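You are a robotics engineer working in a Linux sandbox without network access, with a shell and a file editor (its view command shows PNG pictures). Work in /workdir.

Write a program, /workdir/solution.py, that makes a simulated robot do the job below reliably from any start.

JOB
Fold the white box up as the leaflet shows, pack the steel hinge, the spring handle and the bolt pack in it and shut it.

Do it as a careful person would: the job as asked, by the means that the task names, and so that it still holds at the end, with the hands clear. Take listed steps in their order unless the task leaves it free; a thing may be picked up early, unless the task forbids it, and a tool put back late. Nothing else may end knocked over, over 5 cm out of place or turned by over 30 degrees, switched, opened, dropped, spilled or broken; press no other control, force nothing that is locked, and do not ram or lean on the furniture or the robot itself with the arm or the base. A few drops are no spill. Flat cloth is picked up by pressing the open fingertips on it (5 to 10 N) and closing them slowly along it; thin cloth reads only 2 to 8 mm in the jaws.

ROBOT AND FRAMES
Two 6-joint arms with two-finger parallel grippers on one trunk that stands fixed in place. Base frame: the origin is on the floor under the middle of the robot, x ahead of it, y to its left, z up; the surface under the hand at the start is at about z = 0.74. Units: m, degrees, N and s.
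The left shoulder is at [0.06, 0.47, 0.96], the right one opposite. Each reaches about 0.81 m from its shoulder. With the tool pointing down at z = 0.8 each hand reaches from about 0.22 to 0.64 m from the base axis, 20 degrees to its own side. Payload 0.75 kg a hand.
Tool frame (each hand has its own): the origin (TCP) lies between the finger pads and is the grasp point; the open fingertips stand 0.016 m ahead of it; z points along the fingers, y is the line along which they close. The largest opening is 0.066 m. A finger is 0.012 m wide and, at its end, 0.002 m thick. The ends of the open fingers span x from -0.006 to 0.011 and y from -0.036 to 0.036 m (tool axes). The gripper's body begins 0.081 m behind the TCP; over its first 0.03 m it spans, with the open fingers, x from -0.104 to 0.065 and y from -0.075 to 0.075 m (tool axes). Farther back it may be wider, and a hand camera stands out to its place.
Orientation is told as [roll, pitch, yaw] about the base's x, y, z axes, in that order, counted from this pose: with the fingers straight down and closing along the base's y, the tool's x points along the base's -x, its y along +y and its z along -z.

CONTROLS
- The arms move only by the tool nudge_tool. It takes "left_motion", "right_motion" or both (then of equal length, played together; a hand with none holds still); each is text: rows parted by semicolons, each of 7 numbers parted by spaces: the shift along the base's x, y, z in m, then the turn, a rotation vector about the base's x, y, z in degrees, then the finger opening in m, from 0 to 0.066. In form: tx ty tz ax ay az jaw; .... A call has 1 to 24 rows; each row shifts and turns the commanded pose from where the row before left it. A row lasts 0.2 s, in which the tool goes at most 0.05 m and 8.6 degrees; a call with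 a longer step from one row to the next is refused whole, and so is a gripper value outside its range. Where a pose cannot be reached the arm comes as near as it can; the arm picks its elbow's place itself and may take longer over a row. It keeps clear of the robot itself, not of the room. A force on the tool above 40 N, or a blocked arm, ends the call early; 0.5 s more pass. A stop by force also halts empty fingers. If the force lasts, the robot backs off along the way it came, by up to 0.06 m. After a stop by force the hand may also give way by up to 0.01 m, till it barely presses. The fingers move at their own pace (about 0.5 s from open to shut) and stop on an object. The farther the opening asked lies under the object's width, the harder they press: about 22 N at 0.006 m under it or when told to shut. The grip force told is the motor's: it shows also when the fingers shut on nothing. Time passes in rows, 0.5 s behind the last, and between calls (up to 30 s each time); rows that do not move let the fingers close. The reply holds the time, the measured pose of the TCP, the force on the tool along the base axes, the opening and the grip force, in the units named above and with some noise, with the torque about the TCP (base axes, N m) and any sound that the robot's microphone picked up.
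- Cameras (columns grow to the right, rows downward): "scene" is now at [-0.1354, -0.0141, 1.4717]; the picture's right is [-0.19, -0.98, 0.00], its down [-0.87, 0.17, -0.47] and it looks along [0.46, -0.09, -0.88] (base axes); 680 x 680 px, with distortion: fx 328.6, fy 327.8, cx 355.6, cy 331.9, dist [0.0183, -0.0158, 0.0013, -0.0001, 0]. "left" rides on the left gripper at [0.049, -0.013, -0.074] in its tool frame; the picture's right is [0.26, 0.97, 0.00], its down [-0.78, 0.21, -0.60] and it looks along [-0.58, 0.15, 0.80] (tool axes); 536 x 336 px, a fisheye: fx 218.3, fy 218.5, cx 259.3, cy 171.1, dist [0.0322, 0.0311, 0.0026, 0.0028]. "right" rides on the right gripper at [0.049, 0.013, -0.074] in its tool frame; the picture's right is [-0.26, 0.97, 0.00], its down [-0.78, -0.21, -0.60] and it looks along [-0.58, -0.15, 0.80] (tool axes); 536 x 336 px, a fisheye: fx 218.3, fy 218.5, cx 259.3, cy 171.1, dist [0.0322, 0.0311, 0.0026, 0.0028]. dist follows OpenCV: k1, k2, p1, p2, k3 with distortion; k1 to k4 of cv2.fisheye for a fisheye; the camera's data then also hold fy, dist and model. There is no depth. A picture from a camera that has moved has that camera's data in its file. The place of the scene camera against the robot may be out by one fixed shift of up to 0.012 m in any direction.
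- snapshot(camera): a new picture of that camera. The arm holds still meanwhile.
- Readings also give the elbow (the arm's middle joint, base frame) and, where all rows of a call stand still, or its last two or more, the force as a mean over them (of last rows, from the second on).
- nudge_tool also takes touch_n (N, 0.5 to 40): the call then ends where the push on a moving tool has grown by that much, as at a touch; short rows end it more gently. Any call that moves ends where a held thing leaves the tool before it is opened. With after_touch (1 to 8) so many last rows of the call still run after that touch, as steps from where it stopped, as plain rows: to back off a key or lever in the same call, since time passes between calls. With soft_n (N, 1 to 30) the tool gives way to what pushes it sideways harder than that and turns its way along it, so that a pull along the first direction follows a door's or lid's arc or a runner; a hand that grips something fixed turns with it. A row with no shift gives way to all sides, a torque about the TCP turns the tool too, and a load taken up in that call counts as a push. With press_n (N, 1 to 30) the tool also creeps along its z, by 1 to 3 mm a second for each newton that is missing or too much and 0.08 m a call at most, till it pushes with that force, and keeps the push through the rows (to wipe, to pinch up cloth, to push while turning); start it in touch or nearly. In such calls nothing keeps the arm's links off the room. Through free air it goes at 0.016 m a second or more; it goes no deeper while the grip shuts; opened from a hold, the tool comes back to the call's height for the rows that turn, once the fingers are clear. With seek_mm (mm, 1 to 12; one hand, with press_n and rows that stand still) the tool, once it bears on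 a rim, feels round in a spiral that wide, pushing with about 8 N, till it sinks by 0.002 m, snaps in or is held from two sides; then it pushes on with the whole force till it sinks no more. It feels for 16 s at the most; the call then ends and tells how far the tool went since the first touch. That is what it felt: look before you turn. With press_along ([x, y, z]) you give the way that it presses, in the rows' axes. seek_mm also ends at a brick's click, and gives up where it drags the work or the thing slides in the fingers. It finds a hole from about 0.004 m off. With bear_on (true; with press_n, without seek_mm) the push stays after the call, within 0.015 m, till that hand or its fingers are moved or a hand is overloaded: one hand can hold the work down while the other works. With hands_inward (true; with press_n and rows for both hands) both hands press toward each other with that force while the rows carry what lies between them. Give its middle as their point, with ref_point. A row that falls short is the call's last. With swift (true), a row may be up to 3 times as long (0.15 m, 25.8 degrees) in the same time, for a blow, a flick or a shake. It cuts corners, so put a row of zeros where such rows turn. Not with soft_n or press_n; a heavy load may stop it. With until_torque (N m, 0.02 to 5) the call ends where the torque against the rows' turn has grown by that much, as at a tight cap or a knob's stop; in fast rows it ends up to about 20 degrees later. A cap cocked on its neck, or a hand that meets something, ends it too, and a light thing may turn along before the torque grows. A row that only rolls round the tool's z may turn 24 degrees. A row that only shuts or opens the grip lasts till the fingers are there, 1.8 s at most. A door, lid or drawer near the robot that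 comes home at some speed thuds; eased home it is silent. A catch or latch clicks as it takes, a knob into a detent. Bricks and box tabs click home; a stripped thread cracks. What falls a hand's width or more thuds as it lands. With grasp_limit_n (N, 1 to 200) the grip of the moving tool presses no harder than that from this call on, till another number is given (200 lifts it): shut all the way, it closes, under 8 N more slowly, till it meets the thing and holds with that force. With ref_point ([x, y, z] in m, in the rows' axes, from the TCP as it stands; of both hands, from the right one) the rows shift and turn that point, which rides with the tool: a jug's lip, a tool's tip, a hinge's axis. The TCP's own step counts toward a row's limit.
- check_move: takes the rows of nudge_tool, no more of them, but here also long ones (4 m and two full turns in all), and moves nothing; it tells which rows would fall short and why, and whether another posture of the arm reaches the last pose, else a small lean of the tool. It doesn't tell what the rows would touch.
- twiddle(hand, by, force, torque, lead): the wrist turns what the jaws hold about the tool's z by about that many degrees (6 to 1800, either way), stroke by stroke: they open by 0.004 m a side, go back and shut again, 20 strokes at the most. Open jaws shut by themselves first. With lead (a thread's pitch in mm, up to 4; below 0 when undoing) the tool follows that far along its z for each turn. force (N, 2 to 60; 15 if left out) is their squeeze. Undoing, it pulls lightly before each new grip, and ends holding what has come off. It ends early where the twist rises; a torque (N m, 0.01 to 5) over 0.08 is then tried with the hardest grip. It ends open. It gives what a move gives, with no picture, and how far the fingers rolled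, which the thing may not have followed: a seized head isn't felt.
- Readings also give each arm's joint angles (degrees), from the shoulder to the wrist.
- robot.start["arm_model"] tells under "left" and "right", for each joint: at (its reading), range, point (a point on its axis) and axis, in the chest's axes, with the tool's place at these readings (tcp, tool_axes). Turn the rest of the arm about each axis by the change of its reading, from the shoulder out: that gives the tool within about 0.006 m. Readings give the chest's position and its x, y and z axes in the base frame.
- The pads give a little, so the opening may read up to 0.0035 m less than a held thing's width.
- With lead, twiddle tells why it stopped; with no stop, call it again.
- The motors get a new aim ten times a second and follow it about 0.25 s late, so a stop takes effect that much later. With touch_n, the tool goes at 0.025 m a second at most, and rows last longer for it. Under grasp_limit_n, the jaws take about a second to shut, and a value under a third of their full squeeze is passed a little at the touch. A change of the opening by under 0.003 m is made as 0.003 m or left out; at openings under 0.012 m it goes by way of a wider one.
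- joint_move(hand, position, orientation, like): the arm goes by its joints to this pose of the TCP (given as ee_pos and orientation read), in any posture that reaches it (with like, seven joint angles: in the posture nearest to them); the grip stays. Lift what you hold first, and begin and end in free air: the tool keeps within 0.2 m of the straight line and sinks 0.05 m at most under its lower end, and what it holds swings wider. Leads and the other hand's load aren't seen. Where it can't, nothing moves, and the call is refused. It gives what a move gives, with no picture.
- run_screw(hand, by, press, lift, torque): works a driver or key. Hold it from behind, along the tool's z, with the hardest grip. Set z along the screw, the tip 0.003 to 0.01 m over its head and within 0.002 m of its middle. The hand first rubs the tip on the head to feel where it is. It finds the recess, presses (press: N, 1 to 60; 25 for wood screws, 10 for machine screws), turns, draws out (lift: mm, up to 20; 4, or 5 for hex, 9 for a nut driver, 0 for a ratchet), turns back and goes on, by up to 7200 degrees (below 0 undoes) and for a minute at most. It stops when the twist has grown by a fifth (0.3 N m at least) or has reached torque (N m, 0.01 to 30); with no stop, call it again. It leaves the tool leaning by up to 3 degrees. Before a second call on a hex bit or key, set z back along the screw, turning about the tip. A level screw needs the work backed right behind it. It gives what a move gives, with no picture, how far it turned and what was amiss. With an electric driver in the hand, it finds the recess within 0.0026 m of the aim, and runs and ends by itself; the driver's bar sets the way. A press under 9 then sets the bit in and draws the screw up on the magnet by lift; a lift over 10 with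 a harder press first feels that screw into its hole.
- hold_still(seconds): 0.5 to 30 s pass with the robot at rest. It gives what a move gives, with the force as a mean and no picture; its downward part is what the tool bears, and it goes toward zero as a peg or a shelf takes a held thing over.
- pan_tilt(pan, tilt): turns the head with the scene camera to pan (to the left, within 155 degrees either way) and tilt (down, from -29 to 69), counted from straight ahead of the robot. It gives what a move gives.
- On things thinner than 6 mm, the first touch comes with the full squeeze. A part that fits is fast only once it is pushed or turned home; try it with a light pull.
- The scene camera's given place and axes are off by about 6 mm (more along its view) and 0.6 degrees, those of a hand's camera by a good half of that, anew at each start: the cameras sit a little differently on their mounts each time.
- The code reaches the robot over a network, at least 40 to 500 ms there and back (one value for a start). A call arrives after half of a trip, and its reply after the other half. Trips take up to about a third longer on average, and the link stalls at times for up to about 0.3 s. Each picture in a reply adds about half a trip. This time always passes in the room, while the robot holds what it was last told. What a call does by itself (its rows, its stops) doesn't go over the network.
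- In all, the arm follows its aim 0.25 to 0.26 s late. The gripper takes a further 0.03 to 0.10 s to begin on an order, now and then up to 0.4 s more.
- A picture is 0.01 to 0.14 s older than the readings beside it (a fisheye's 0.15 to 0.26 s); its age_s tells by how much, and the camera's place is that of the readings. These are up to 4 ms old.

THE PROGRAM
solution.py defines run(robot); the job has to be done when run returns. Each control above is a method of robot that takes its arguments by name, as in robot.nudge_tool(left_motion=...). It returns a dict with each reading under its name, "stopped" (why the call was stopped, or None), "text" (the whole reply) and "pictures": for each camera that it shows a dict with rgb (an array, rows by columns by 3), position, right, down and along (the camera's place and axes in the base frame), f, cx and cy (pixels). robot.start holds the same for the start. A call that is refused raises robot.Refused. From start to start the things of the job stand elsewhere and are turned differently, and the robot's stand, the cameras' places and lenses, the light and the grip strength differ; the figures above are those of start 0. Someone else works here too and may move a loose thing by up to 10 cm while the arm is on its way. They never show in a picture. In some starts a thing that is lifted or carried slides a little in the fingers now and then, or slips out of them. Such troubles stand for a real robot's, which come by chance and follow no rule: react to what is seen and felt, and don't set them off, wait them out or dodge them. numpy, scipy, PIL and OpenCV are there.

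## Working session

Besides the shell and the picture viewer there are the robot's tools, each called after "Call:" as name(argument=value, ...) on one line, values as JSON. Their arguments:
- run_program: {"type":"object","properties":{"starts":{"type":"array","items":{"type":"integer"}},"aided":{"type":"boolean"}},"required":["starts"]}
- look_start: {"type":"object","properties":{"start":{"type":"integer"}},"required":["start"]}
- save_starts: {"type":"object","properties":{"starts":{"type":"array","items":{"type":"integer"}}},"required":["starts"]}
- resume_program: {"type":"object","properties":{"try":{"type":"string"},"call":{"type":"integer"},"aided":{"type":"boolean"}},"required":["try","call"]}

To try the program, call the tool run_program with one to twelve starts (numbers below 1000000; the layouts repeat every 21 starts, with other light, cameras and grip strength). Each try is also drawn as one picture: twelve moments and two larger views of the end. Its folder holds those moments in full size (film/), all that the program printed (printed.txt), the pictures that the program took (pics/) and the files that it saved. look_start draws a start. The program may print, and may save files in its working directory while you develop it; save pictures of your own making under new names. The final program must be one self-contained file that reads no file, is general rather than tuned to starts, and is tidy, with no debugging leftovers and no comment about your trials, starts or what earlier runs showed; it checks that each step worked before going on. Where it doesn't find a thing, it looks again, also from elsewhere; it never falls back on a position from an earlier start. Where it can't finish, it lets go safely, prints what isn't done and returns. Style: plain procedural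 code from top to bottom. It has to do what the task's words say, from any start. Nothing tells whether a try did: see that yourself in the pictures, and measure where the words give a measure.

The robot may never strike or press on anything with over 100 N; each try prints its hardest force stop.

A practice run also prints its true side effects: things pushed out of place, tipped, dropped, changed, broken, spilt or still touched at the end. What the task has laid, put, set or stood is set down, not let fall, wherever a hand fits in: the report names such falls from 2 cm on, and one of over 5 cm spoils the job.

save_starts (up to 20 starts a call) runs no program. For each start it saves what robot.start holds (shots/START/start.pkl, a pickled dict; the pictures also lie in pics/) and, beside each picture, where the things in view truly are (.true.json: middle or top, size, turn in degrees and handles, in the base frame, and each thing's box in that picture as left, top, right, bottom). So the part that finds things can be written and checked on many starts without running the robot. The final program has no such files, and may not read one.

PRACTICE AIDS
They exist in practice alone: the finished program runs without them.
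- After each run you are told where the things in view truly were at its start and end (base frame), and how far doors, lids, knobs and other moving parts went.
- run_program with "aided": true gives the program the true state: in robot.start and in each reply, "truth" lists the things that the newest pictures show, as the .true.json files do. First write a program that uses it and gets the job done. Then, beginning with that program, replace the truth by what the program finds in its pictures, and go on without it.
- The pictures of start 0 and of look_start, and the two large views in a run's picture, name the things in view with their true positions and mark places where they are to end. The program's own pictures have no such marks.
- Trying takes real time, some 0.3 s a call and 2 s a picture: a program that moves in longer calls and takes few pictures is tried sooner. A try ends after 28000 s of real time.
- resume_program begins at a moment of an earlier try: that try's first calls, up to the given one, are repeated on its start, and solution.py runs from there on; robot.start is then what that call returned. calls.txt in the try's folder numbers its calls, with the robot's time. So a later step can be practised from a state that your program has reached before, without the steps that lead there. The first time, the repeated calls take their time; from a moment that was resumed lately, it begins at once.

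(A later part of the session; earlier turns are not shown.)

Call:
resume_program(try="038_start5", call=197, aided=true)

```text
start 5: the program ran to its end; ended at 472 s after 15 calls; force stops 0; side effects: kit box left dust is still touched; picture: runs/041_start5/film.png
truly, at the start (base frame, m): white box middle [0.398, -0.147, 0.742], turned 136.0 degrees; steel hinge middle [0.549, 0.127, 0.749], turned -122.0 degrees; white box inside top [0.397, -0.148, 0.743], turned 136.0 degrees; spring handle middle [0.584, 0.012, 0.752], turned -151.0 degrees; bolt pack middle [0.63, -0.174, 0.75], turned -111.0 degrees; white box left back ear middle [0.404, -0.303, 0.741], turned to 0.0 degrees (shut 90.0, open 0.0); white box left side middle [0.479, -0.226, 0.742], turned to 0.0 degrees (shut 90.0, open 0.0); white box back wall middle [0.322, -0.225, 0.741], turned to 0.0 degrees (shut 90.0, open 0.0); white box left lid wing middle [0.322, -0.372, 0.741], turned to 0.0 degrees (shut 90.0, open 0.0); leaflet middle [0.504, -0.495, 0.873], turned -136.0 degrees; white box lid middle [0.251, -0.298, 0.741], turned to 0.0 degrees (shut 90.0, open 0.0); white box right front ear middle [0.392, 0.009, 0.742], turned to -0.0 degrees (shut 90.0, open 0.0); white box right side middle [0.317, -0.068, 0.742], turned to -0.0 degrees (shut 90.0, open 0.0); white box left front ear middle [0.554, -0.149, 0.742], turned to -0.0 degrees (shut 90.0, open 0.0); white box right back ear middle [0.242, -0.145, 0.741], turned to 0.0 degrees (shut 90.0, open 0.0); white box front wall middle [0.474, -0.07, 0.742], turned to -0.0 degrees (shut 90.0, open 0.0)
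truly, at the end (base frame, m): white box middle [0.379, 0.014, 0.741], turned 164.0 degrees; steel hinge middle [0.34, -0.001, 0.752], turned 73.0 degrees; white box inside top [0.378, 0.012, 0.743], turned 164.0 degrees; spring handle middle [0.39, 0.044, 0.755], turned 162.0 degrees; bolt pack middle [0.407, -0.026, 0.753], turned -108.0 degrees; white box right side middle [0.296, 0.038, 0.768], turned to 90.5 degrees (shut 90.0, open 0.0); white box left side middle [0.462, -0.011, 0.768], turned to 88.7 degrees (shut 90.0, open 0.0); white box left lid wing middle [0.447, -0.076, 0.866], turned to 65.5 degrees (shut 90.0, open 0.0); white box right lid wing middle [0.271, -0.025, 0.866], turned to 59.2 degrees (shut 90.0, open 0.0); white box wall top middle [0.401, 0.089, 0.795], turned to 80.1 degrees (shut 90.0, open 0.0); white box left back ear middle [0.412, -0.079, 0.769], turned to 87.9 degrees (shut 90.0, open 0.0); white box right back ear middle [0.302, -0.046, 0.768], turned to 88.6 degrees (shut 90.0, open 0.0); white box inner wall middle [0.4, 0.085, 0.77], turned to 99.0 degrees (shut 90.0, open 0.0); white box front wall middle [0.402, 0.092, 0.768], turned to 89.6 degrees (shut 90.0, open 0.0); white box lid middle [0.355, -0.069, 0.866], turned to 32.0 degrees (shut 90.0, open 0.0); white box lid flap middle [0.364, -0.035, 0.95], turned to 54.1 degrees (shut 90.0, open 0.0)
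truly, parts that move: white box left back ear turns from 90 (shut) to 0 (open) degrees: 0 at the start, 0 to 88.6 on the way, 87.9 at the end; white box left side turns from 90 (shut) to 0 (open) degrees: 0 at the start, 0 to 88.7 on the way, 88.7 at the end; white box back wall turns from 90 (shut) to 0 (open) degrees: 0 at the start, 0 to 77.7 on the way, 77.4 at the end; white box left lid wing turns from 90 (shut) to 0 (open) degrees: 0 at the start, 0 to 89.3 on the way, 65.5 at the end; white box lid turns from 90 (shut) to 0 (open) degrees: 0 at the start, 0 to 43.5 on the way, 32 at the end; white box right front ear turns from 90 (shut) to 0 (open) degrees: -0 at the start, -0 to -0 on the way, -0 at the end; white box right side turns from 90 (shut) to 0 (open) degrees: -0 at the start, -0 to 90.5 on the way, 90.5 at the end; white box left front ear turns from 90 (shut) to 0 (open) degrees: -0 at the start, -0 to -0 on the way, -0 at the end
202 tuck    s281 n272 a73 |RS90 LS89 RB86 LB83 FW90 WT80 IW99 BW23 LID9 LW89 RW89 FL54 | l -211,86,100 e -6,10,0 F 4,3,1 j0 | r -208,-91,97 e -6,-6,-3 F 2,-8,-4 j0
203 tuck    s281 n272 a73 |RS90 LS89 RB87 LB85 FW90 WT80 IW99 BW40 LID12 LW88 RW92 FL54 | l -164,86,132 e -8,12,-5 F -13,-4,-1 j0 | r -159,-89,136 e -6,-5,-3 F 0,-3,-4 j0
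204 tuck    s281 n272 a73 |RS90 LS89 RB88 LB86 FW90 WT80 IW99 BW54 LID16 LW86 RW100 FL54 | l -108,80,157 e -8,8,-2 F -8,-3,-2 j0 | r -107,-90,155 e -8,-8,-4 F -3,1,0 j0
205 tuck    s280 n270 a72 |RS90 LS89 RB89 LB88 FW90 WT80 IW99 BW74 LID19 LW85 RW66 FL54 | l -35,71,156 e -2,-1,1 F -7,-5,-1 j0 | r -36,-90,149 e -8,-8,-6 F -6,3,1 j0
206 tuck    s280 n266 a73 |RS90 LS89 RB89 LB89 FW90 WT80 IW99 BW78 LID25 LW85 RW64 FL54 | l -15,70,143 e -2,-1,4 F -5,-4,-0 j0 | r -13,-92,140 e -7,-13,-4 F -7,2,2 j0
207 tuck    s277 n260 a72 |RS90 LS89 RB89 LB89 FW90 WT80 IW99 BW77 LID26 LW85 RW62 FL54 | l -14,65,140 e -1,-2,5 F -4,-3,-0 j0 | r -9,-91,136 e -6,-9,-6 F 2,-4,3 j0
208 tuck    s278 n260 a73 |RS90 LS89 RB89 LB88 FW90 WT80 IW99 BW77 LID36 LW85 RW60 FL54 | l -2,65,126 e -2,-3,7 F -3,-3,2 j0 | r 1,-91,124 e -7,-8,-6 F -7,3,1 j0
209 tuck    s278 n258 a73 |RS90 LS89 RB89 LB88 FW90 WT80 IW99 BW77 LID42 LW84 RW59 FL54 | l 11,67,104 e -1,-2,3 F -1,-1,3 j0 | r 14,-94,108 e -5,-7,-5 F -7,3,2 j0
210 tuck    s278 n258 a73 |RS90 LS89 RB89 LB88 FW90 WT80 IW99 BW77 LID44 LW80 RW59 FL54 | l 18,70,86 e -2,-2,3 F 0,1,3 j0 | r 22,-98,88 e -5,-7,-4 F -6,2,3 j0
211 free    s278 n258 a74 |RS90 LS89 RB89 LB88 FW90 WT80 IW99 BW77 LID32 LW66 RW59 FL54
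Traceback (most recent call last):
  File "solution.py", line 278, in run
    globals()[name]()
    ~~~~~~~~~~~~~~~^^
  File "solution.py", line 470, in tuck
    if ang('LID') < 48: raise Exception('not in')
                        ^^^^^^^^^^^^^^^^^^^^^^^^^
Exception: not in
```

```bash
cd /workdir; ls; ls dev; wc -l dev/*.py
```

```text
__pycache__
dev
pics
runs
shots
solution.py
start0
an1.py
an2.py
an3.py
an4.py
an5.py
an6.py
cam.py
core.py
dbg.py
e1.py
e2.py
e3.py
e4.py
e5.py
e6.py
fit0.py
g1.py
g2.py
g3.py
g4.py
g5.py
geo.py
kin.py
lay.py
lib0.py
m.png
m0.png
m1.png
mk.py
mk.sh
mont.py
opt.py
t1.py
   17 dev/an1.py
   21 dev/an2.py
   32 dev/an3.py
   29 dev/an4.py
   18 dev/an5.py
   10 dev/an6.py
   24 dev/cam.py
  227 dev/core.py
   54 dev/dbg.py
   33 dev/e1.py
   32 dev/e2.py
   34 dev/e3.py
   74 dev/e4.py
   97 dev/e5.py
  199 dev/e6.py
   40 dev/fit0.py
   17 dev/g1.py
   23 dev/g2.py
    4 dev/g3.py
   10 dev/g4.py
    9 dev/g5.py
   29 dev/geo.py
   18 dev/kin.py
   13 dev/lay.py
   13 dev/lib0.py
   11 dev/mk.py
   18 dev/mont.py
   31 dev/opt.py
   14 dev/t1.py
 1151 total
```

```bash
cd /workdir/dev; cat core.py; cat dbg.py; cat mk.py
```

```text
import cv2
import numpy as np
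from scipy.ndimage import gaussian_filter, map_coordinates
from scipy.optimize import least_squares
from scipy.spatial.transform import Rotation as Rot

HANDS = ('left', 'right')
R_DOWN = np.diag([-1.0, 1.0, -1.0])
SHOULDER = {'left': np.array([0.06, 0.47, 0.96]), 'right': np.array([0.06, -0.47, 0.96])}
UPPER, FORE, WRIST = 0.306, 0.300, 0.200
TIP = 0.016
TABLE = 0.74
OPEN = 0.066
FRICTION = np.array([0.07, 0.80, 0.45, 0.25, 0.30, 0.15])
STIFFNESS = np.array([1.05, 3.0, 3.0, 1.0, 2.0, 0.5])
ZERO = np.zeros(3)
S = {}
LOG = []


def unit(v):
    v = np.asarray(v, float)
    return v / np.linalg.norm(v)


def rot(axis, deg):
    x, y, z = unit(axis)
    K = np.array([[0, -z, y], [z, 0, -x], [-y, x, 0]])
    a = np.radians(deg)
    return np.eye(3) + np.sin(a) * K + (1 - np.cos(a)) * K @ K


def rx(deg):
    c, s = np.cos(np.radians(deg)), np.sin(np.radians(deg))
    return np.array([[1, 0, 0], [0, c, -s], [0, s, c]])


def ry(deg):
    c, s = np.cos(np.radians(deg)), np.sin(np.radians(deg))
    return np.array([[c, 0, s], [0, 1, 0], [-s, 0, c]])


def rz(deg):
    c, s = np.cos(np.radians(deg)), np.sin(np.radians(deg))
    return np.array([[c, -s, 0], [s, c, 0], [0, 0, 1]])


def fk(hand, q, frames=False):
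    s = 1 if hand == 'right' else -1
    R1 = rz(s * q[0])
    elbow = SHOULDER[hand] + R1 @ ry(q[1] + 11.31) @ [0, 0, UPPER]
    R3 = R1 @ ry(q[1] + q[2] - 90)
    wrist = elbow + FORE * R3[:, 0]
    R4 = R3 @ rx(s * q[3])
    R5 = R4 @ ry(q[4])
    R6 = R5 @ rx(s * q[5])
    R = np.c_[-R6[:, 2], R6[:, 1], R6[:, 0]]
    p = wrist + WRIST * R[:, 2]
    if frames:
        sh = SHOULDER[hand]
        return p, R, [s * np.array([0, 0, 1.0]), R1[:, 1], R1[:, 1], s * R3[:, 0], R4[:, 1], s * R5[:, 0]], [sh, sh, elbow, wrist, wrist, wrist]
    return p, R


def ik(hand, p, R):
    w = p - WRIST * R[:, 2] - SHOULDER[hand]
    far = np.linalg.norm(w)
    d = min(far, UPPER + FORE - 1e-4)
    az = np.degrees(np.arctan2(w[1], w[0]))
    a = np.degrees(np.arccos((UPPER ** 2 + d ** 2 - FORE ** 2) / (2 * UPPER * d)))
    b = np.degrees(np.arccos((UPPER ** 2 + FORE ** 2 - d ** 2) / (2 * UPPER * FORE)))
    up = 90 - np.degrees(np.arctan2(w[2], np.hypot(w[0], w[1]))) - a
    pitch = up + 90 - b
    M = (rz(az) @ ry(pitch)).T @ np.c_[R[:, 2], R[:, 1], -R[:, 0]]
    s = 1 if hand == 'right' else -1
    wrist = np.degrees([s * np.arctan2(M[1, 0], -M[2, 0]), np.arccos(np.clip(M[0, 0], -1, 1)), s * np.arctan2(M[0, 1], M[0, 2])])
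    return np.r_[s * az, up - 11.31, pitch + 101.31 - up, wrist], far


def joints(hand, rep=None):
    rep = rep or S['last']
    R = Rot.from_euler('xyz', rep[hand + '_orientation'], degrees=True).as_matrix() @ R_DOWN
    return ik(hand, np.array(rep[hand + '_ee_pos'], float), R)[0]


def actual(hand):
    return fk(hand, joints(hand) + S['offset'][hand])


def tool(az, tilt, jaw_az):
    """Fingers lean by tilt with the tips toward az; jaw_az is the heading of the tool's y before leaning."""
    return rot([np.sin(np.radians(az)), -np.cos(np.radians(az)), 0], tilt) @ rz(jaw_az - 90) @ R_DOWN


def begin(robot):
    S.update(robot=robot, last=robot.start, offset={h: np.zeros(6) for h in HANDS}, cmd={}, aim={}, way={},
             sag={'left': np.array([0, 1.15, 0.8, 0, 0.05, 0]), 'right': np.array([0, 0.85, 0.25, 0, 0.1, 0])})
    for h in HANDS:
        p, R = actual(h)
        S['aim'][h] = (p, R, OPEN, ZERO)
        place(h, p + [0, 0, 0.01], R)


def place(hand, p, R):
    pc, Rc = fk(hand, ik(hand, p, R)[0] - S['offset'][hand] - S['sag'][hand])
    e = Rot.from_matrix(Rc @ R_DOWN).as_euler('xyz', degrees=True)
    S['last'] = S['robot'].joint_move(hand=hand, position=[float(v) for v in pc], orientation=[float(v) for v in e])
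    S['cmd'][hand] = (pc, Rc)
    S['aim'][hand] = (np.array(p, float), R, S['aim'][hand][2], ZERO)
    S['way'][hand] = np.zeros(6)


def between(a, b, s):
    rv = Rot.from_matrix(b[1] @ a[1].T).as_rotvec()
    return a[0] + (b[0] - a[0]) * s, Rot.from_rotvec(rv * s).as_matrix() @ a[1]


def span(a, b, step, turn):
    angle = np.degrees(Rot.from_matrix(b[1] @ a[1].T).magnitude())
    return max(1, int(np.ceil(max(np.linalg.norm(b[0] - a[0]) / step, angle / turn) - 1e-6)))


def move(step=0.03, turn=7.0, rest=0, **kw):
    paths = {h: kw.pop(h) for h in HANDS if h in kw}
    paths = {h: [v] if isinstance(v, tuple) else v for h, v in paths.items()}
    cmds = {h: [] for h in paths}
    for k in range(max(len(v) for v in paths.values())):
        ends = {h: v[min(k, len(v) - 1)] for h, v in paths.items()}
        starts = {h: S['aim'][h] for h in paths}
        n = max(max(span(starts[h], ends[h], step, turn), int(np.linalg.norm(ends[h][3] - starts[h][3]) / 4)) for h in paths)
        for i in range(1, n + 1):
            new, old = {}, {}
            for h in paths:
                p, R = between(starts[h], ends[h], i / n)
                q = ik(h, p, R)[0]
                S['way'][h] = np.clip(S['way'][h] + (q - ik(h, *S['aim'][h][:2])[0]) / 0.15, -1, 1)
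                force = starts[h][3] + (ends[h][3] - starts[h][3]) * i / n
                S['aim'][h] = (p, R, ends[h][2], force)
                axes, points = fk(h, q, True)[2:]
                strain = np.cross(axes, p + TIP * R[:, 2] - points) @ force / STIFFNESS
                new[h] = fk(h, q - S['offset'][h] - S['sag'][h] + FRICTION * S['way'][h] + strain)
                old[h] = cmds[h][-1] if cmds[h] else S['cmd'][h]
            m = max(span(old[h], new[h], 0.049, 8.5) for h in paths)
            for h in paths:
                cmds[h] += [between(old[h], new[h], j / m) + (ends[h][2],) for j in range(1, m + 1)]
    for h in paths:
        cmds[h] += [cmds[h][-1]] * rest
    for i in range(0, len(next(iter(cmds.values()))), 24):
        args = dict(kw)
        for h in paths:
            rows = []
            for b in cmds[h][i:i + 24]:
                a = S['cmd'][h]
                row = [*(b[0] - a[0]), *Rot.from_matrix(b[1] @ a[1].T).as_rotvec(degrees=True), b[2]]
                rows.append(' '.join('%.6f' % v for v in row))
                S['cmd'][h] = b[:2]
            args[h + '_motion'] = '; '.join(rows)
        rep = S['last'] = S['robot'].nudge_tool(**args)
        record(rep)
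        if rep['stopped'] or 'out of reach' in rep['text']:
            for h in paths:
                S['cmd'][h] = fk(h, joints(h))
                S['aim'][h] = actual(h) + (S['aim'][h][2], ZERO)
            return False
    return True


def at(x, y, z, lean, heading, jaw=0.0, side=0):
    """Pose with the fingertips' middle (or the finger on that side of the tool's y) at a box place in mm."""
    c, a = S['box']
    R = tool(np.degrees(np.arctan2(lean[1], lean[0])) + a, np.hypot(*lean), heading + a)
    return (c + rz(a) @ np.array([x, y, z]) / 1000 - TIP * R[:, 2] - side * jaw / 2 * R[:, 1], R, jaw, ZERO)


def shift(h, d=ZERO, jaw=None, push=ZERO):
    p, R, j, _ = S['aim'][h]
    return (p + rz(S['box'][1]) @ d / 1000, R, j if jaw is None else jaw, rz(S['box'][1]) @ push)


def turned(pose, point, axis, deg, lift=0.0):
    """The pose swung about a line of the box (mm) and raised by lift (mm)."""
    c, a = S['box']
    o = c + rz(a) @ np.array(point, float) / 1000
    Q = rot(rz(a) @ np.array(axis, float), deg)
    return (o + Q @ (pose[0] - o) + [0, 0, lift / 1000], Q @ pose[1]) + pose[2:]


def cs(deg):
    return np.cos(np.radians(deg)), np.sin(np.radians(deg))


def grip_side(th, x, lean, jaw=0.0, r=16, rise=0.0, flip=0):
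    """The hand on the left side wall when that stands at th degrees."""
    return turned(at(x, -86.5, 1.5 + r, (lean, 0), 90 + flip, jaw), (0, -86.5, 1.5), (-1, 0, 0), th - 90, rise)


def grip_ear(sx, sy, phi, flip, jaw=0.0, z=30, r=27, side=87):
    pose = turned(at(sx * (78.3 + r), sy * 86.5, z, (0, 0), 90 + flip, jaw), (sx * 78.3, sy * 86.5, 0), (0, 0, -sx * sy), phi)
    return turned(pose, (0, sy * 86.5, 1.5), (sy, 0, 0), side - 90)

def pose_at(point, z, y, jaw=0.0):
    """Pose with the fingertips at a box place (mm), pointing along z and closing along y (box axes)."""
    c, a = S['box']
    R = rz(a) @ np.c_[np.cross(y, z), y, z]
    return (c + rz(a) @ np.array(point, float) / 1000 - TIP * R[:, 2], R, jaw, ZERO)


def lid_axes(bw, lid):
    """The lid's hinge (mm), the way along the lid and its inward normal, in box axes."""
    c, s = cs(bw + lid)
    return np.array([-81.5 - 53 * cs(bw)[0], 0, 1.5 + 53 * cs(bw)[1]]), np.array([-c, 0, s]), np.array([s, 0, c])


def grip_wing(sy, bw, lid, phi, cone, flip, jaw=0.0, back=0.0, u=112, d=27):
    hinge, along, inward = lid_axes(bw, lid)
    side = np.array([0, sy, 0])
    out = side * cs(phi)[0] + inward * cs(phi)[1]
    z = -(along * cs(cone)[0] + out * cs(cone)[1])
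    return pose_at(hinge + u * along + 82.5 * side + d * out - back * z, z, flip * np.cross(along, out), jaw)


def grip_flap(bw, lid, phi, cone, flip, jaw=0.0, back=0.0, y=0, d=18):
    hinge, along, inward = lid_axes(bw, lid)
    out = along * cs(phi)[0] + inward * cs(phi)[1]
    z = -(out * cs(cone)[0] + np.array([0, cs(cone)[1], 0]))
    return pose_at(hinge + 153 * along + [0, y, 0] + d * out - back * z, z, flip * np.cross([0, 1, 0], out), jaw)


import pickle, base64, traceback
T = {}
STATES = {}
SHORT = {'right side': 'RS', 'left side': 'LS', 'right front ear': 'RF', 'left front ear': 'LF', 'right back ear': 'RB', 'left back ear': 'LB', 'front wall': 'FW', 'wall top': 'WT', 'inner wall': 'IW', 'back wall': 'BW', 'lid': 'LID', 'left lid wing': 'LW', 'right lid wing': 'RW', 'lid flap': 'FL'}
def slim(rep): return {k: v for k, v in rep.items() if k not in ('pictures', 'text')}
class Proxy:
    def __init__(s, r): s.r = r; s.start = r.start; s.Refused = r.Refused
    def __getattr__(s, k):
        def f(**kw):
            rep = getattr(s.r, k)(**kw); S['calls'] = S.get('calls', 0) + 1
            truth(rep)
            if k == 'snapshot': LOG.append({'snap': kw['camera'], 'n': S['calls'], 'pic': rep['pictures'][kw['camera']], 'rep': slim(S['last']), 'T': dict(T)})
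            elif k != 'check_move':
                odd = [l[:200] for l in rep['text'].split('\n') if l and not l.startswith(('clock', 'left_', 'right_', 'chest', 'head', 'stops so far')) and 'joints allow' not in l]
                if odd: print('   !!', S['calls'], odd)
            return rep
        return f
def record(rep): pass
def snap(c): return S['robot'].snapshot(camera=c)['pictures'][c]
def truth(rep=None):
    for t in (rep or S['last']).get('truth', []): T[t['name'].replace('white box ', '')] = t
    return T
def true_box():
    t = truth()['white box']; a = t['yaw'] - 90.0
    return np.array([t['centre'][0], t['centre'][1], 0.74]), (a + 180) % 360 - 180
def ang(k): return truth()[[n for n, v in SHORT.items() if v == k][0]]['now']
def log(tag, hands=()):
    t = truth(); r = S['last']
    if 'white box' not in t: return print(tag)
    c, a = true_box()
    s = '%3d %-7s s%.0f n%.0f a%.0f%s |' % (S['calls'], tag, (c[0] + c[1]) * 707.1, (c[0] - c[1]) * 707.1, a, ' TILT%s' % t['white box']['tilt'] if t['white box']['tilt'] else '')
    s += ' '.join('%s%.0f' % (v, t[k]['now']) for k, v in SHORT.items() if k in t and abs(t[k]['now']) > 0.9)
    for h in HANDS:
        if h[0] not in hands: continue
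        p, R = actual(h); pc = S['aim'][h][0]
        f = lambda v: ','.join('%.0f' % x for x in v)
        s += ' | %s %s e %s F %s j%.0f' % (h[0], f(rz(-a) @ (p + TIP * R[:, 2] - c) * 1000), f(rz(-a) @ (p - pc) * 1000), f(rz(-a) @ r[h + '_contact_force']), r[h + '_opening'] * 1000)
    print(s)
def run(robot):
    robot = Proxy(robot); todo = list(STAGES)
    if RESUME:
        S.update(pickle.loads(base64.b64decode(RESUME[1]))); S.update(robot=robot, last=robot.start)
        todo = RESUME[2] or todo[todo.index(RESUME[0]):]
        snap('scene')
    else:
        S['robot'] = robot; S['last'] = robot.start
    try:
        for name in todo:
            STATES[name] = pickle.dumps({k: v for k, v in S.items() if k not in ('robot', 'last')})
            globals()[name]()
        STATES['end'] = pickle.dumps({k: v for k, v in S.items() if k not in ('robot', 'last')})
    except Exception: print(traceback.format_exc()[-700:])
    pickle.dump(LOG, open('log.pkl', 'wb')); pickle.dump(STATES, open('states.pkl', 'wb'))
#!/usr/bin/env python3
"""mk.py files... [-r RUN STAGE] [-t stage,stage]"""
import sys,pickle,base64,glob,py_compile,argparse
a=argparse.ArgumentParser();a.add_argument('files',nargs='+');a.add_argument('-r',nargs=2);a.add_argument('-t');a=a.parse_args()
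src=''.join(open('/workdir/dev/'+f).read() for f in a.files)
if a.r:
    d=sorted(glob.glob('/workdir/runs/%s*'%a.r[0]))[0]; st=pickle.load(open(d+'/states.pkl','rb'))[a.r[1]]
    src+='\nRESUME = %r\n'%((a.r[1],base64.b64encode(st).decode(),a.t.split(',') if a.t else None),)
    print('try',d.split('/')[-1],'call',pickle.loads(st)['calls'])
else: src+='\nRESUME = None\n'+('STAGES = %r\n'%a.t.split(',') if a.t else '')
open('/workdir/solution.py','w').write(src); py_compile.compile('/workdir/solution.py',doraise=True)
```

```bash
cd /workdir/dev; cat e6.py
```

```text
DOWN = [0, 0, -1]
def wait(s): S['last'] = S['robot'].hold_still(seconds=s)
def look(): S['box'] = true_box()
def lane(s, n, z=0): return np.array([(s + n) * 0.7071, (s - n) * 0.7071, TABLE + z])
def swing(h, pose, floor=0.0):
    """Waypoints from the present aim to a pose, evenly in the joints and no lower than both ends."""
    a = S['aim'][h]; q0, q1 = ik(h, *a[:2])[0], ik(h, *pose[:2])[0]
    n = int(np.abs(q1 - q0).max() / 15) + 1; path = []
    for s in np.linspace(0, 1, n + 1)[1:-1]:
        p, R = fk(h, q0 + (q1 - q0) * s)
        p[2] = max(p[2], a[0][2] + (pose[0][2] - a[0][2]) * s)
        path.append((p, R, pose[2], ZERO))
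    return path + [pose]
def go(**kw): return move(**{h: swing(h, p) for h, p in kw.items()}, step=0.04, turn=8)
def lift(h, d=(0, 0, 40)):
    move(**{h: shift(h, np.array(d, float))}, step=0.015); p, R = actual(h); place(h, p + [0, 0, 0.003], R)
def hold(h, H, F=8):
    move(**{h: [H(25), H(6)]}, step=0.012); move(**{h: H(6)}, rest=3, press_n=F, press_along=DOWN, bear_on=True)
def setup():
    begin(S['robot']); snap('scene'); look()
    S['offset'] = {'left': np.array([-0.5, 0.11, -0.25, 0.51, 1.72, -0.79]), 'right': np.array([-1.05, 0.69, -0.82, 2.19, 1.36, -2.05])}
    for h in HANDS: S['aim'][h] = actual(h) + (S['aim'][h][2], ZERO)
    S['edge'] = 0.195
    move(left=(np.array([0.36, 0.28, 0.92]), R_DOWN, 0.06, ZERO))
def tow(c, a, y=-47, t0=14, t1=30):
    look(); c0, a0 = S['box']
    H = lambda x, z, t=t0: at(x, y, z, (t, 0), 0, 0.03, -1)
    go(right=H(62, 30)); move(right=H(62, 5), step=0.01)
    move(right=[H(62, 5), H(92, 5)], step=0.004, press_n=5, press_along=DOWN); log('slot', 'r')
    path = []; start = c0 + rz(a0) @ [0.018, 0, 0]
    for s in np.linspace(0, 1, 9)[1:]:
        S['box'] = (start + (c - start) * s, a0 + (a - a0) * s); path.append(H(75, 5, t0 + (t1 - t0) * s))
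    move(right=path, step=0.01, turn=3, press_n=5, press_along=DOWN); log('towed', 'r')
    lift('right', (-10, 0, 40)); log('off', 'r')
def bring():
    tow(lane(0.28, S['edge'] + 0.055), 53); look()
def arc(th, sy, r=42): return sy * (86.5 + r * cs(th)[0]), 1.5 + r * cs(th)[1]
def side1():
    G = lambda th, jaw=0.0, r=16, rise=0.0: grip_side(th, -35, 20, jaw, r, rise)
    LP = lambda z: at(65, 118, z, (-15, -10), 90)
    back = G(42, OPEN, 16, 19); out = lambda d: (back[0] + rz(S['box'][1]) @ np.array(d) / 1000,) + back[1:]
    go(left=LP(60), right=out([0, -45, 50])); move(left=LP(12), right=out([0, -45, 0]), step=0.015)
    move(left=LP(-4), step=0.005); log('tilt', 'l'); print(T['left side']['centre'])
    move(right=back, step=0.01); log('under', 'r'); snap('right')
    move(right=G(42, 0, 16, 19), rest=3); log('pinch', 'r')
    move(left=LP(90), right=G(45, r=19), step=0.01); log('down', 'r')
    move(right=[G(t, r=19) for t in range(55, 136, 10)], step=0.01, turn=6); log('top', 'r')
    move(right=[G(t, r=19) for t in range(125, 84, -10)], step=0.01, turn=6); log('back', 'r')
    carry(lane(0.31, S['edge'] + 0.07), 48)
def carry(c, a):
    G = lambda jaw=0.0, r=19, rise=0.0: grip_side(85, -35, 20, jaw, r, rise)
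    c0, a0 = S['box']; path = []
    for s in np.linspace(0, 1, 5)[1:]:
        S['box'] = (c0 + (c - c0) * s, a0 + (a - a0) * s); path.append(G(rise=1))
    move(right=path, step=0.01, turn=4); log('carried', 'r')
    move(right=G(0.03), rest=2); move(right=G(0.03, 90), step=0.02); log('free')
def side2():
    look()
    L = lambda y, z, ly=-25: at(42, y, z, (-28, ly), 90, 0.04, 1)
    HR = lambda z: at(-25, -3, z, (24, 5), 10)
    go(left=L(160, 80)); go(right=HR(90)); move(left=L(160, -14), step=0.02); hold('right', HR, 10); log('hold', 'r')
    A = lambda th: L(*arc(th, 1), -25 + max(th, 0) / 10)
    move(left=[A(th) for th in list(range(-20, 141, 10)) + [148]], step=0.01); wait(8); log('top', 'lr')
    move(left=[A(th) for th in range(140, 69, -10)] + [L(110, 90, -15)], step=0.012); log('rest')
    L = lambda y, z, ly=-30: at(42, y, z, (-26, ly), 95)
    A = lambda th: L(*arc(th, -1, 44), -30 + (th - 60) / 6)
    go(left=L(-130, 90)); move(left=L(-130, 45), step=0.015)
    move(left=[A(th) for th in list(range(60, 141, 10)) + [148]], step=0.01); wait(8); log('top', 'lr')
    move(left=[A(th) for th in range(140, 69, -10)] + [L(-110, 90)], step=0.012); lift('right', (0, 0, 80)); log('rest')
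def turn_box():
    look(); G = lambda jaw=0.0, r=19: grip_side(87, -35, 20, jaw, r)
    go(right=G(0.04, 90), left=at(130, 130, 130, (0, 0), 90)); move(right=G(0.04), step=0.015); move(right=G(), rest=3)
    carry(lane(0.275, S['edge'] + 0.065), 78)
def ear(h, sx, sy, flip, top, pause=0):
    look(); E = lambda phi, jaw=0.0, z=30: grip_ear(sx, sy, phi, flip, jaw, z)
    go(**{h: E(0, 0.05, 85)}); move(**{h: E(0, 0.05)}, step=0.015); move(**{h: E(0)}, rest=3); log('pinch', h[0])
    move(**{h: [E(t) for t in np.linspace(0, top, 12)]}, step=0.01); log('ear', h[0])
    if pause: wait(pause)
    move(**{h: [E(t) for t in np.linspace(top, 85, 5)]}, step=0.01); move(**{h: E(85, 0.025)}, rest=2); move(**{h: E(85, 0.025, 90)}, step=0.02); log('rest')
def ears_front():
    look(); HR = lambda z: at(-150, -10, z, (10, 0), 90)
    go(right=HR(90)); hold('right', HR, 6)
    ear('left', 1, 1, 0, 148, 8); ear('left', 1, -1, 180, 148, 8); lift('right', (0, 0, 90))
def ears_back():
    look(); HL = lambda z: at(115, -40, z, (-20, 0), 0)
    go(left=HL(90)); hold('left', HL, 6)
    ear('right', -1, -1, 0, 150, 8); ear('right', -1, 1, 0, 150, 8); lift('left', (0, 0, 90)); snap('scene')
def front():
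    look(); HR = lambda z: at(-17, -15, z, (20, 12), -10)
    L = lambda x, y, z, lean, jaw=0.0: at(x, y, z, lean, 0, jaw, -1)
    go(left=L(225, 35, 60, (-50, 5)), right=HR(90)); move(left=L(225, 35, -28, (-50, 5)), step=0.02); hold('right', HR, 10); log('hold', 'r')
    A = lambda th: L(81.5 + (97 - th / 20) * cs(th)[0], 35 - th * 0.3, (97 - th / 20) * cs(th)[1], (-50 + max(th, 0) * 0.4, 5 - th * 0.17))
    move(left=[A(th) for th in (-17, -10, 0, 10)], step=0.008); log('hook', 'l')
    move(left=[A(th) for th in range(20, 51, 10)], step=0.01); log('50', 'l')
    move(left=[A(th) for th in range(60, 81, 10)], step=0.01); log('80', 'l')
def servo(h, poses, tag, gain=0.7, most=0.014, step=0.006):
    extra = np.zeros(3)
    for pose in poses:
        ok = move(**{h: (pose[0] + extra,) + pose[1:]}, step=step)
        miss = pose[0] - actual(h)[0]
        extra = np.clip(extra + gain * miss, -most, most); 
        if not ok: break
    log(tag, h[0])
def B(x, z, jaw=0.0, lean=-10): return at(x, 8, z, (lean, -10), 0, jaw, -1)
def roll():
    servo('left', [B(x, z, 0.06, -18) for x, z in ((95, 92), (80, 92), (66, 89), (54, 83), (48, 75), (54, 68), (56, 61))], 'roll')
    servo('left', [B(x, z, j / 1000, t) for x, z, j, t in ((58, 54, 60, -15), (56, 46, 58, -12), (54, 38, 52, -9), (54, 30, 42, -6), (59, 23, 30, -4))], 'down', most=0.008)
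def click():
    Q = lambda z, t, j: at(77, 8, z, (t, -10), 0, j)
    move(left=[Q(14, 0, 0.04), Q(8, 0, 0.04)], step=0.005, rest=1); log('low', 'l')
    for z, t, j in ((10, -3, .03), (12, -6, 0), (12, -6, 0), (10, 0, 0), (7, 6, 0), (4, 10, 0.0)):
        move(left=Q(z, t, j), step=0.005, rest=2); log('squeeze', 'l')
    move(left=Q(8, 0, 0.03), step=0.005, rest=2); log('open', 'l')
    move(left=Q(80, -10, 0.03), step=0.015); lift('right', (0, 0, 80)); log('off'); snap('scene'); snap('left')
def FRONT(jaw=0.0, z=12): return at(78, -10, z, (0, -12), 0, jaw)
def lid_up():
    look(); R = lambda x, z, t=45: at(x, -40, z, (t, 12), 90)
    go(left=FRONT(0.04, 80), right=R(-375, 90)); move(left=FRONT(0.04), right=R(-360, 20), step=0.015); move(left=FRONT(), rest=3); log('pinch', 'l')
    tip = lambda deg: turned(FRONT(), (81.5, 0, 0), (0, 1, 0), deg)
    move(left=[tip(5), tip(11)], turn=3); log('tipped', 'l'); print(T['lid']['centre'])
    move(right=R(-305, 20), step=0.015); log('under', 'r')
    A = lambda th, r: R(-81.5 - r * cs(th)[0], r * cs(th)[1])
    move(left=[tip(8), tip(4), tip(0), FRONT(z=10)], right=[A(th, 222) for th in (10, 15, 20, 25)], step=0.015); log('25', 'lr')
    move(right=[A(th, 222 - th / 5) for th in range(35, 96, 10)], step=0.02); log('90', 'lr')
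    move(right=[R(-40, 198), R(-12, 188)], step=0.015); log('lid', 'lr'); wait(8)
    move(right=[R(-80, 205), R(-150, 200), R(-230, 185), R(-300, 200, 35)], step=0.02); log('rest'); snap('scene')
def wing(sy, top=115):
    look(); bw, lid = ang('BW'), ang('LID')
    W = lambda phi, jaw=0.0, back=0.0: grip_wing(sy, bw, lid, phi, 0, 1, jaw, back)
    go(right=W(0, 0.06, 80)); move(right=W(0, 0.06), step=0.015); move(right=W(0), rest=3); log('pinch', 'r')
    move(right=[W(t) for t in np.linspace(0, top, 10)], step=0.01); log('wing', 'r'); wait(8)
    move(right=[W(t) for t in np.linspace(top, 60, 5)], step=0.01); move(right=W(60, 0.025), rest=2); move(right=W(60, 0.025, 100), step=0.02); log('rest')
def wings(): wing(-1); wing(1)
def flap():
    bw, lid = ang('BW'), ang('LID')
    F = lambda t, phi, jaw=0.0, back=0.0: grip_flap(bw - 18 * t, lid - 12 * t, phi, -20, 1, jaw, back)
    go(right=F(0, 0, 0.06, 60)); move(right=F(0, 0, 0.06), step=0.015); move(right=F(0, 0), rest=3); log('pinch', 'r')
    move(right=[F(t, 100 * t) for t in np.linspace(0, 1, 11)], step=0.01); log('flap', 'r'); wait(8)
    move(right=[F(1 - t, 100 - 45 * t) for t in np.linspace(0, 1, 6)], step=0.01); log('back', 'r')
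    move(right=F(0, 55, 0.03), rest=2); move(right=F(0, 55, 0.03, 50), step=0.02); log('rest'); snap('scene')
def over(xy, z, heading, lean, jaw):
    R = tool(heading, lean, heading + 90)
    return (np.array([xy[0], xy[1], TABLE + z]) - TIP * R[:, 2], R, jaw, ZERO)
def fetch(h, name, width, z, spot, heading, lean=22):
    t = truth()[name]; xy = np.array(t['centre'][:2]); d = xy - SHOULDER[h][:2]; az = np.degrees(np.arctan2(d[1], d[0]))
    yaw = (t['yaw'] - az + 90) % 180 - 90 + az; wide = min(OPEN, width + 0.03)
    go(**{h: over(xy, 0.09, yaw, lean, wide)}); move(**{h: over(xy, z, yaw, lean, wide)}, step=0.015); move(**{h: over(xy, z, yaw, lean, 0)}, rest=3); log('grip', h[0])
    move(**{h: over(xy, 0.10, yaw, lean, 0)}, step=0.015); wait(0.5); log('lifted', h[0])
    c, a = S['box']; to = (c + rz(a) @ [spot[0] / 1000, spot[1] / 1000, 0])[:2]
    go(**{h: over(to, 0.10, a + heading, lean, 0)}); move(**{h: over(to, z + 0.003, a + heading, lean, 0)}, step=0.012, rest=1); log('down', h[0])
    j = S['last'][h + '_opening'] + 0.012
    move(**{h: over(to, z + 0.003, a + heading, lean, j)}, rest=2); move(**{h: over(to, 0.11, a + heading, lean, j)}, step=0.02)
def pack():
    move(left=FRONT(0.03), rest=2); move(left=FRONT(0.03, 90), step=0.02); snap('scene'); look()
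    fetch('left', 'steel hinge', 0.05, 0.001, (-25, 35), 180)
    fetch('left', 'spring handle', 0.024, 0.004, (38, 0), -90, 36)
    go(left=at(130, 100, 150, (-10, -10), 90))
    move(right=shift('right', np.array([0, -60, 60.])))
    fetch('right', 'bolt pack', 0.04, 0.004, (-22, -38), 0, 25)
    move(right=shift('right', np.array([0, -60, 90.]))); go(right=at(-150, -150, 200, (20, 20), 90)); snap('scene'); log('packed')
    for k in ('steel hinge', 'spring handle', 'bolt pack'): print(k, np.round(rz(-S['box'][1]) @ (np.array(T[k]['centre']) - S['box'][0]) * 1000), T[k]['yaw'] - S['box'][1], T[k]['tilt'])
def on_wing(sy, bw, lid, y, u=114, d=30):
    hinge, along, inward = lid_axes(bw, lid); p = hinge + u * along + d * inward
    return at(p[0], sy * y, p[2], (-6, -26) if sy > 0 else (40, 24), -90 if sy > 0 else 75)
def track(tag, gain=0.7, most=0.025, step=0.012, **paths):
    extra = S.setdefault('extra', {})
    for poses in zip(*paths.values()):
        goals = dict(zip(paths, poses))
        ok = move(**{h: (g[0] + extra.get(h, ZERO),) + g[1:] for h, g in goals.items()}, step=step)
        for h, g in goals.items(): extra[h] = np.clip(extra.get(h, ZERO) + gain * (g[0] - actual(h)[0]), -most, most)
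        log(tag, [h[0] for h in paths])
def on_lid(bw, lid, y, u=105, w=-1.5, jaw=0.052, lean=(40, 28)):
    hinge, along, inward = lid_axes(bw, lid); p = hinge + u * along + w * inward
    return at(p[0], y, p[2], lean, 90, jaw, 1)
def raise_lid():
    look(); bw, lid = 25, 10
    H = lambda bw, lid, u, w, t=52: on_lid(bw, lid, -60, u, w, 0.0, (t, 10))
    go(right=H(bw, lid, 200, 20), left=on_wing(1, 90, 20, 135, d=22)); move(right=[H(bw, lid, 190, -35), H(bw, lid, 135, -25)], step=0.02); log('under', 'r')
    move(right=[H(b, 12, 135, -10) for b in (45, 60, 75)], step=0.02); log('up', 'r')
    move(right=[on_lid(88, 15, -68, 120), on_lid(92, 20, -68)], step=0.02); log('up', 'r'); snap('scene')
def tuck():
    look(); bw, lid = 25, 10
    both = lambda *L: dict(left=[on_wing(1, *k, u=105, d=19) for k in L], right=[on_wing(-1, *k, u=105, d=19) for k in L])
    go(**{h: v[0] for h, v in both((bw, lid, 135)).items()}); move(**both((bw, lid, 100)), step=0.015)
    S['extra'] = {}
    track('tuck', most=0.03, **both((bw, lid, 80), (45, 12, 85), (65, 13, 85), (88, 16, 85), (92, 25, 80), (92, 27, 80), (92, 37, 80), (92, 48, 81), (92, 60, 84)))
    move(**both((92, 60, 115)), step=0.012); log('free'); snap('scene')
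    if ang('LID') < 48: raise Exception('not in')
    go(right=on_lid(92, 60, -20, w=-40, jaw=0.0, lean=(38, 12)))
def shut():
    R = lambda l: on_lid(91, l, -20, 110, jaw=0.0, lean=(38, 12))
    L = lambda x, z: at(x, 15, z, (-25, -10), 0)
    go(left=L(135, 100)); move(left=L(125, 70), right=R(70), step=0.012); S['extra'] = {}
    track('flap', left=[L(90, 70), L(62, 70), L(62, 70), L(63, 70), L(70, 70)], right=[R(70), R(70), R(71), R(77), R(82)])
    move(left=L(110, 90), step=0.012)
    track('shut', right=[R(87), R(91), R(92)])
    lift('right', (-20, 0, 60)); log('free'); wait(10); snap('scene'); log('later')
STAGES = ['setup', 'bring', 'side1', 'side2', 'turn_box', 'ears_front', 'ears_back', 'front', 'roll', 'click', 'lid_up', 'wings', 'flap', 'pack', 'raise_lid', 'tuck', 'shut']
```

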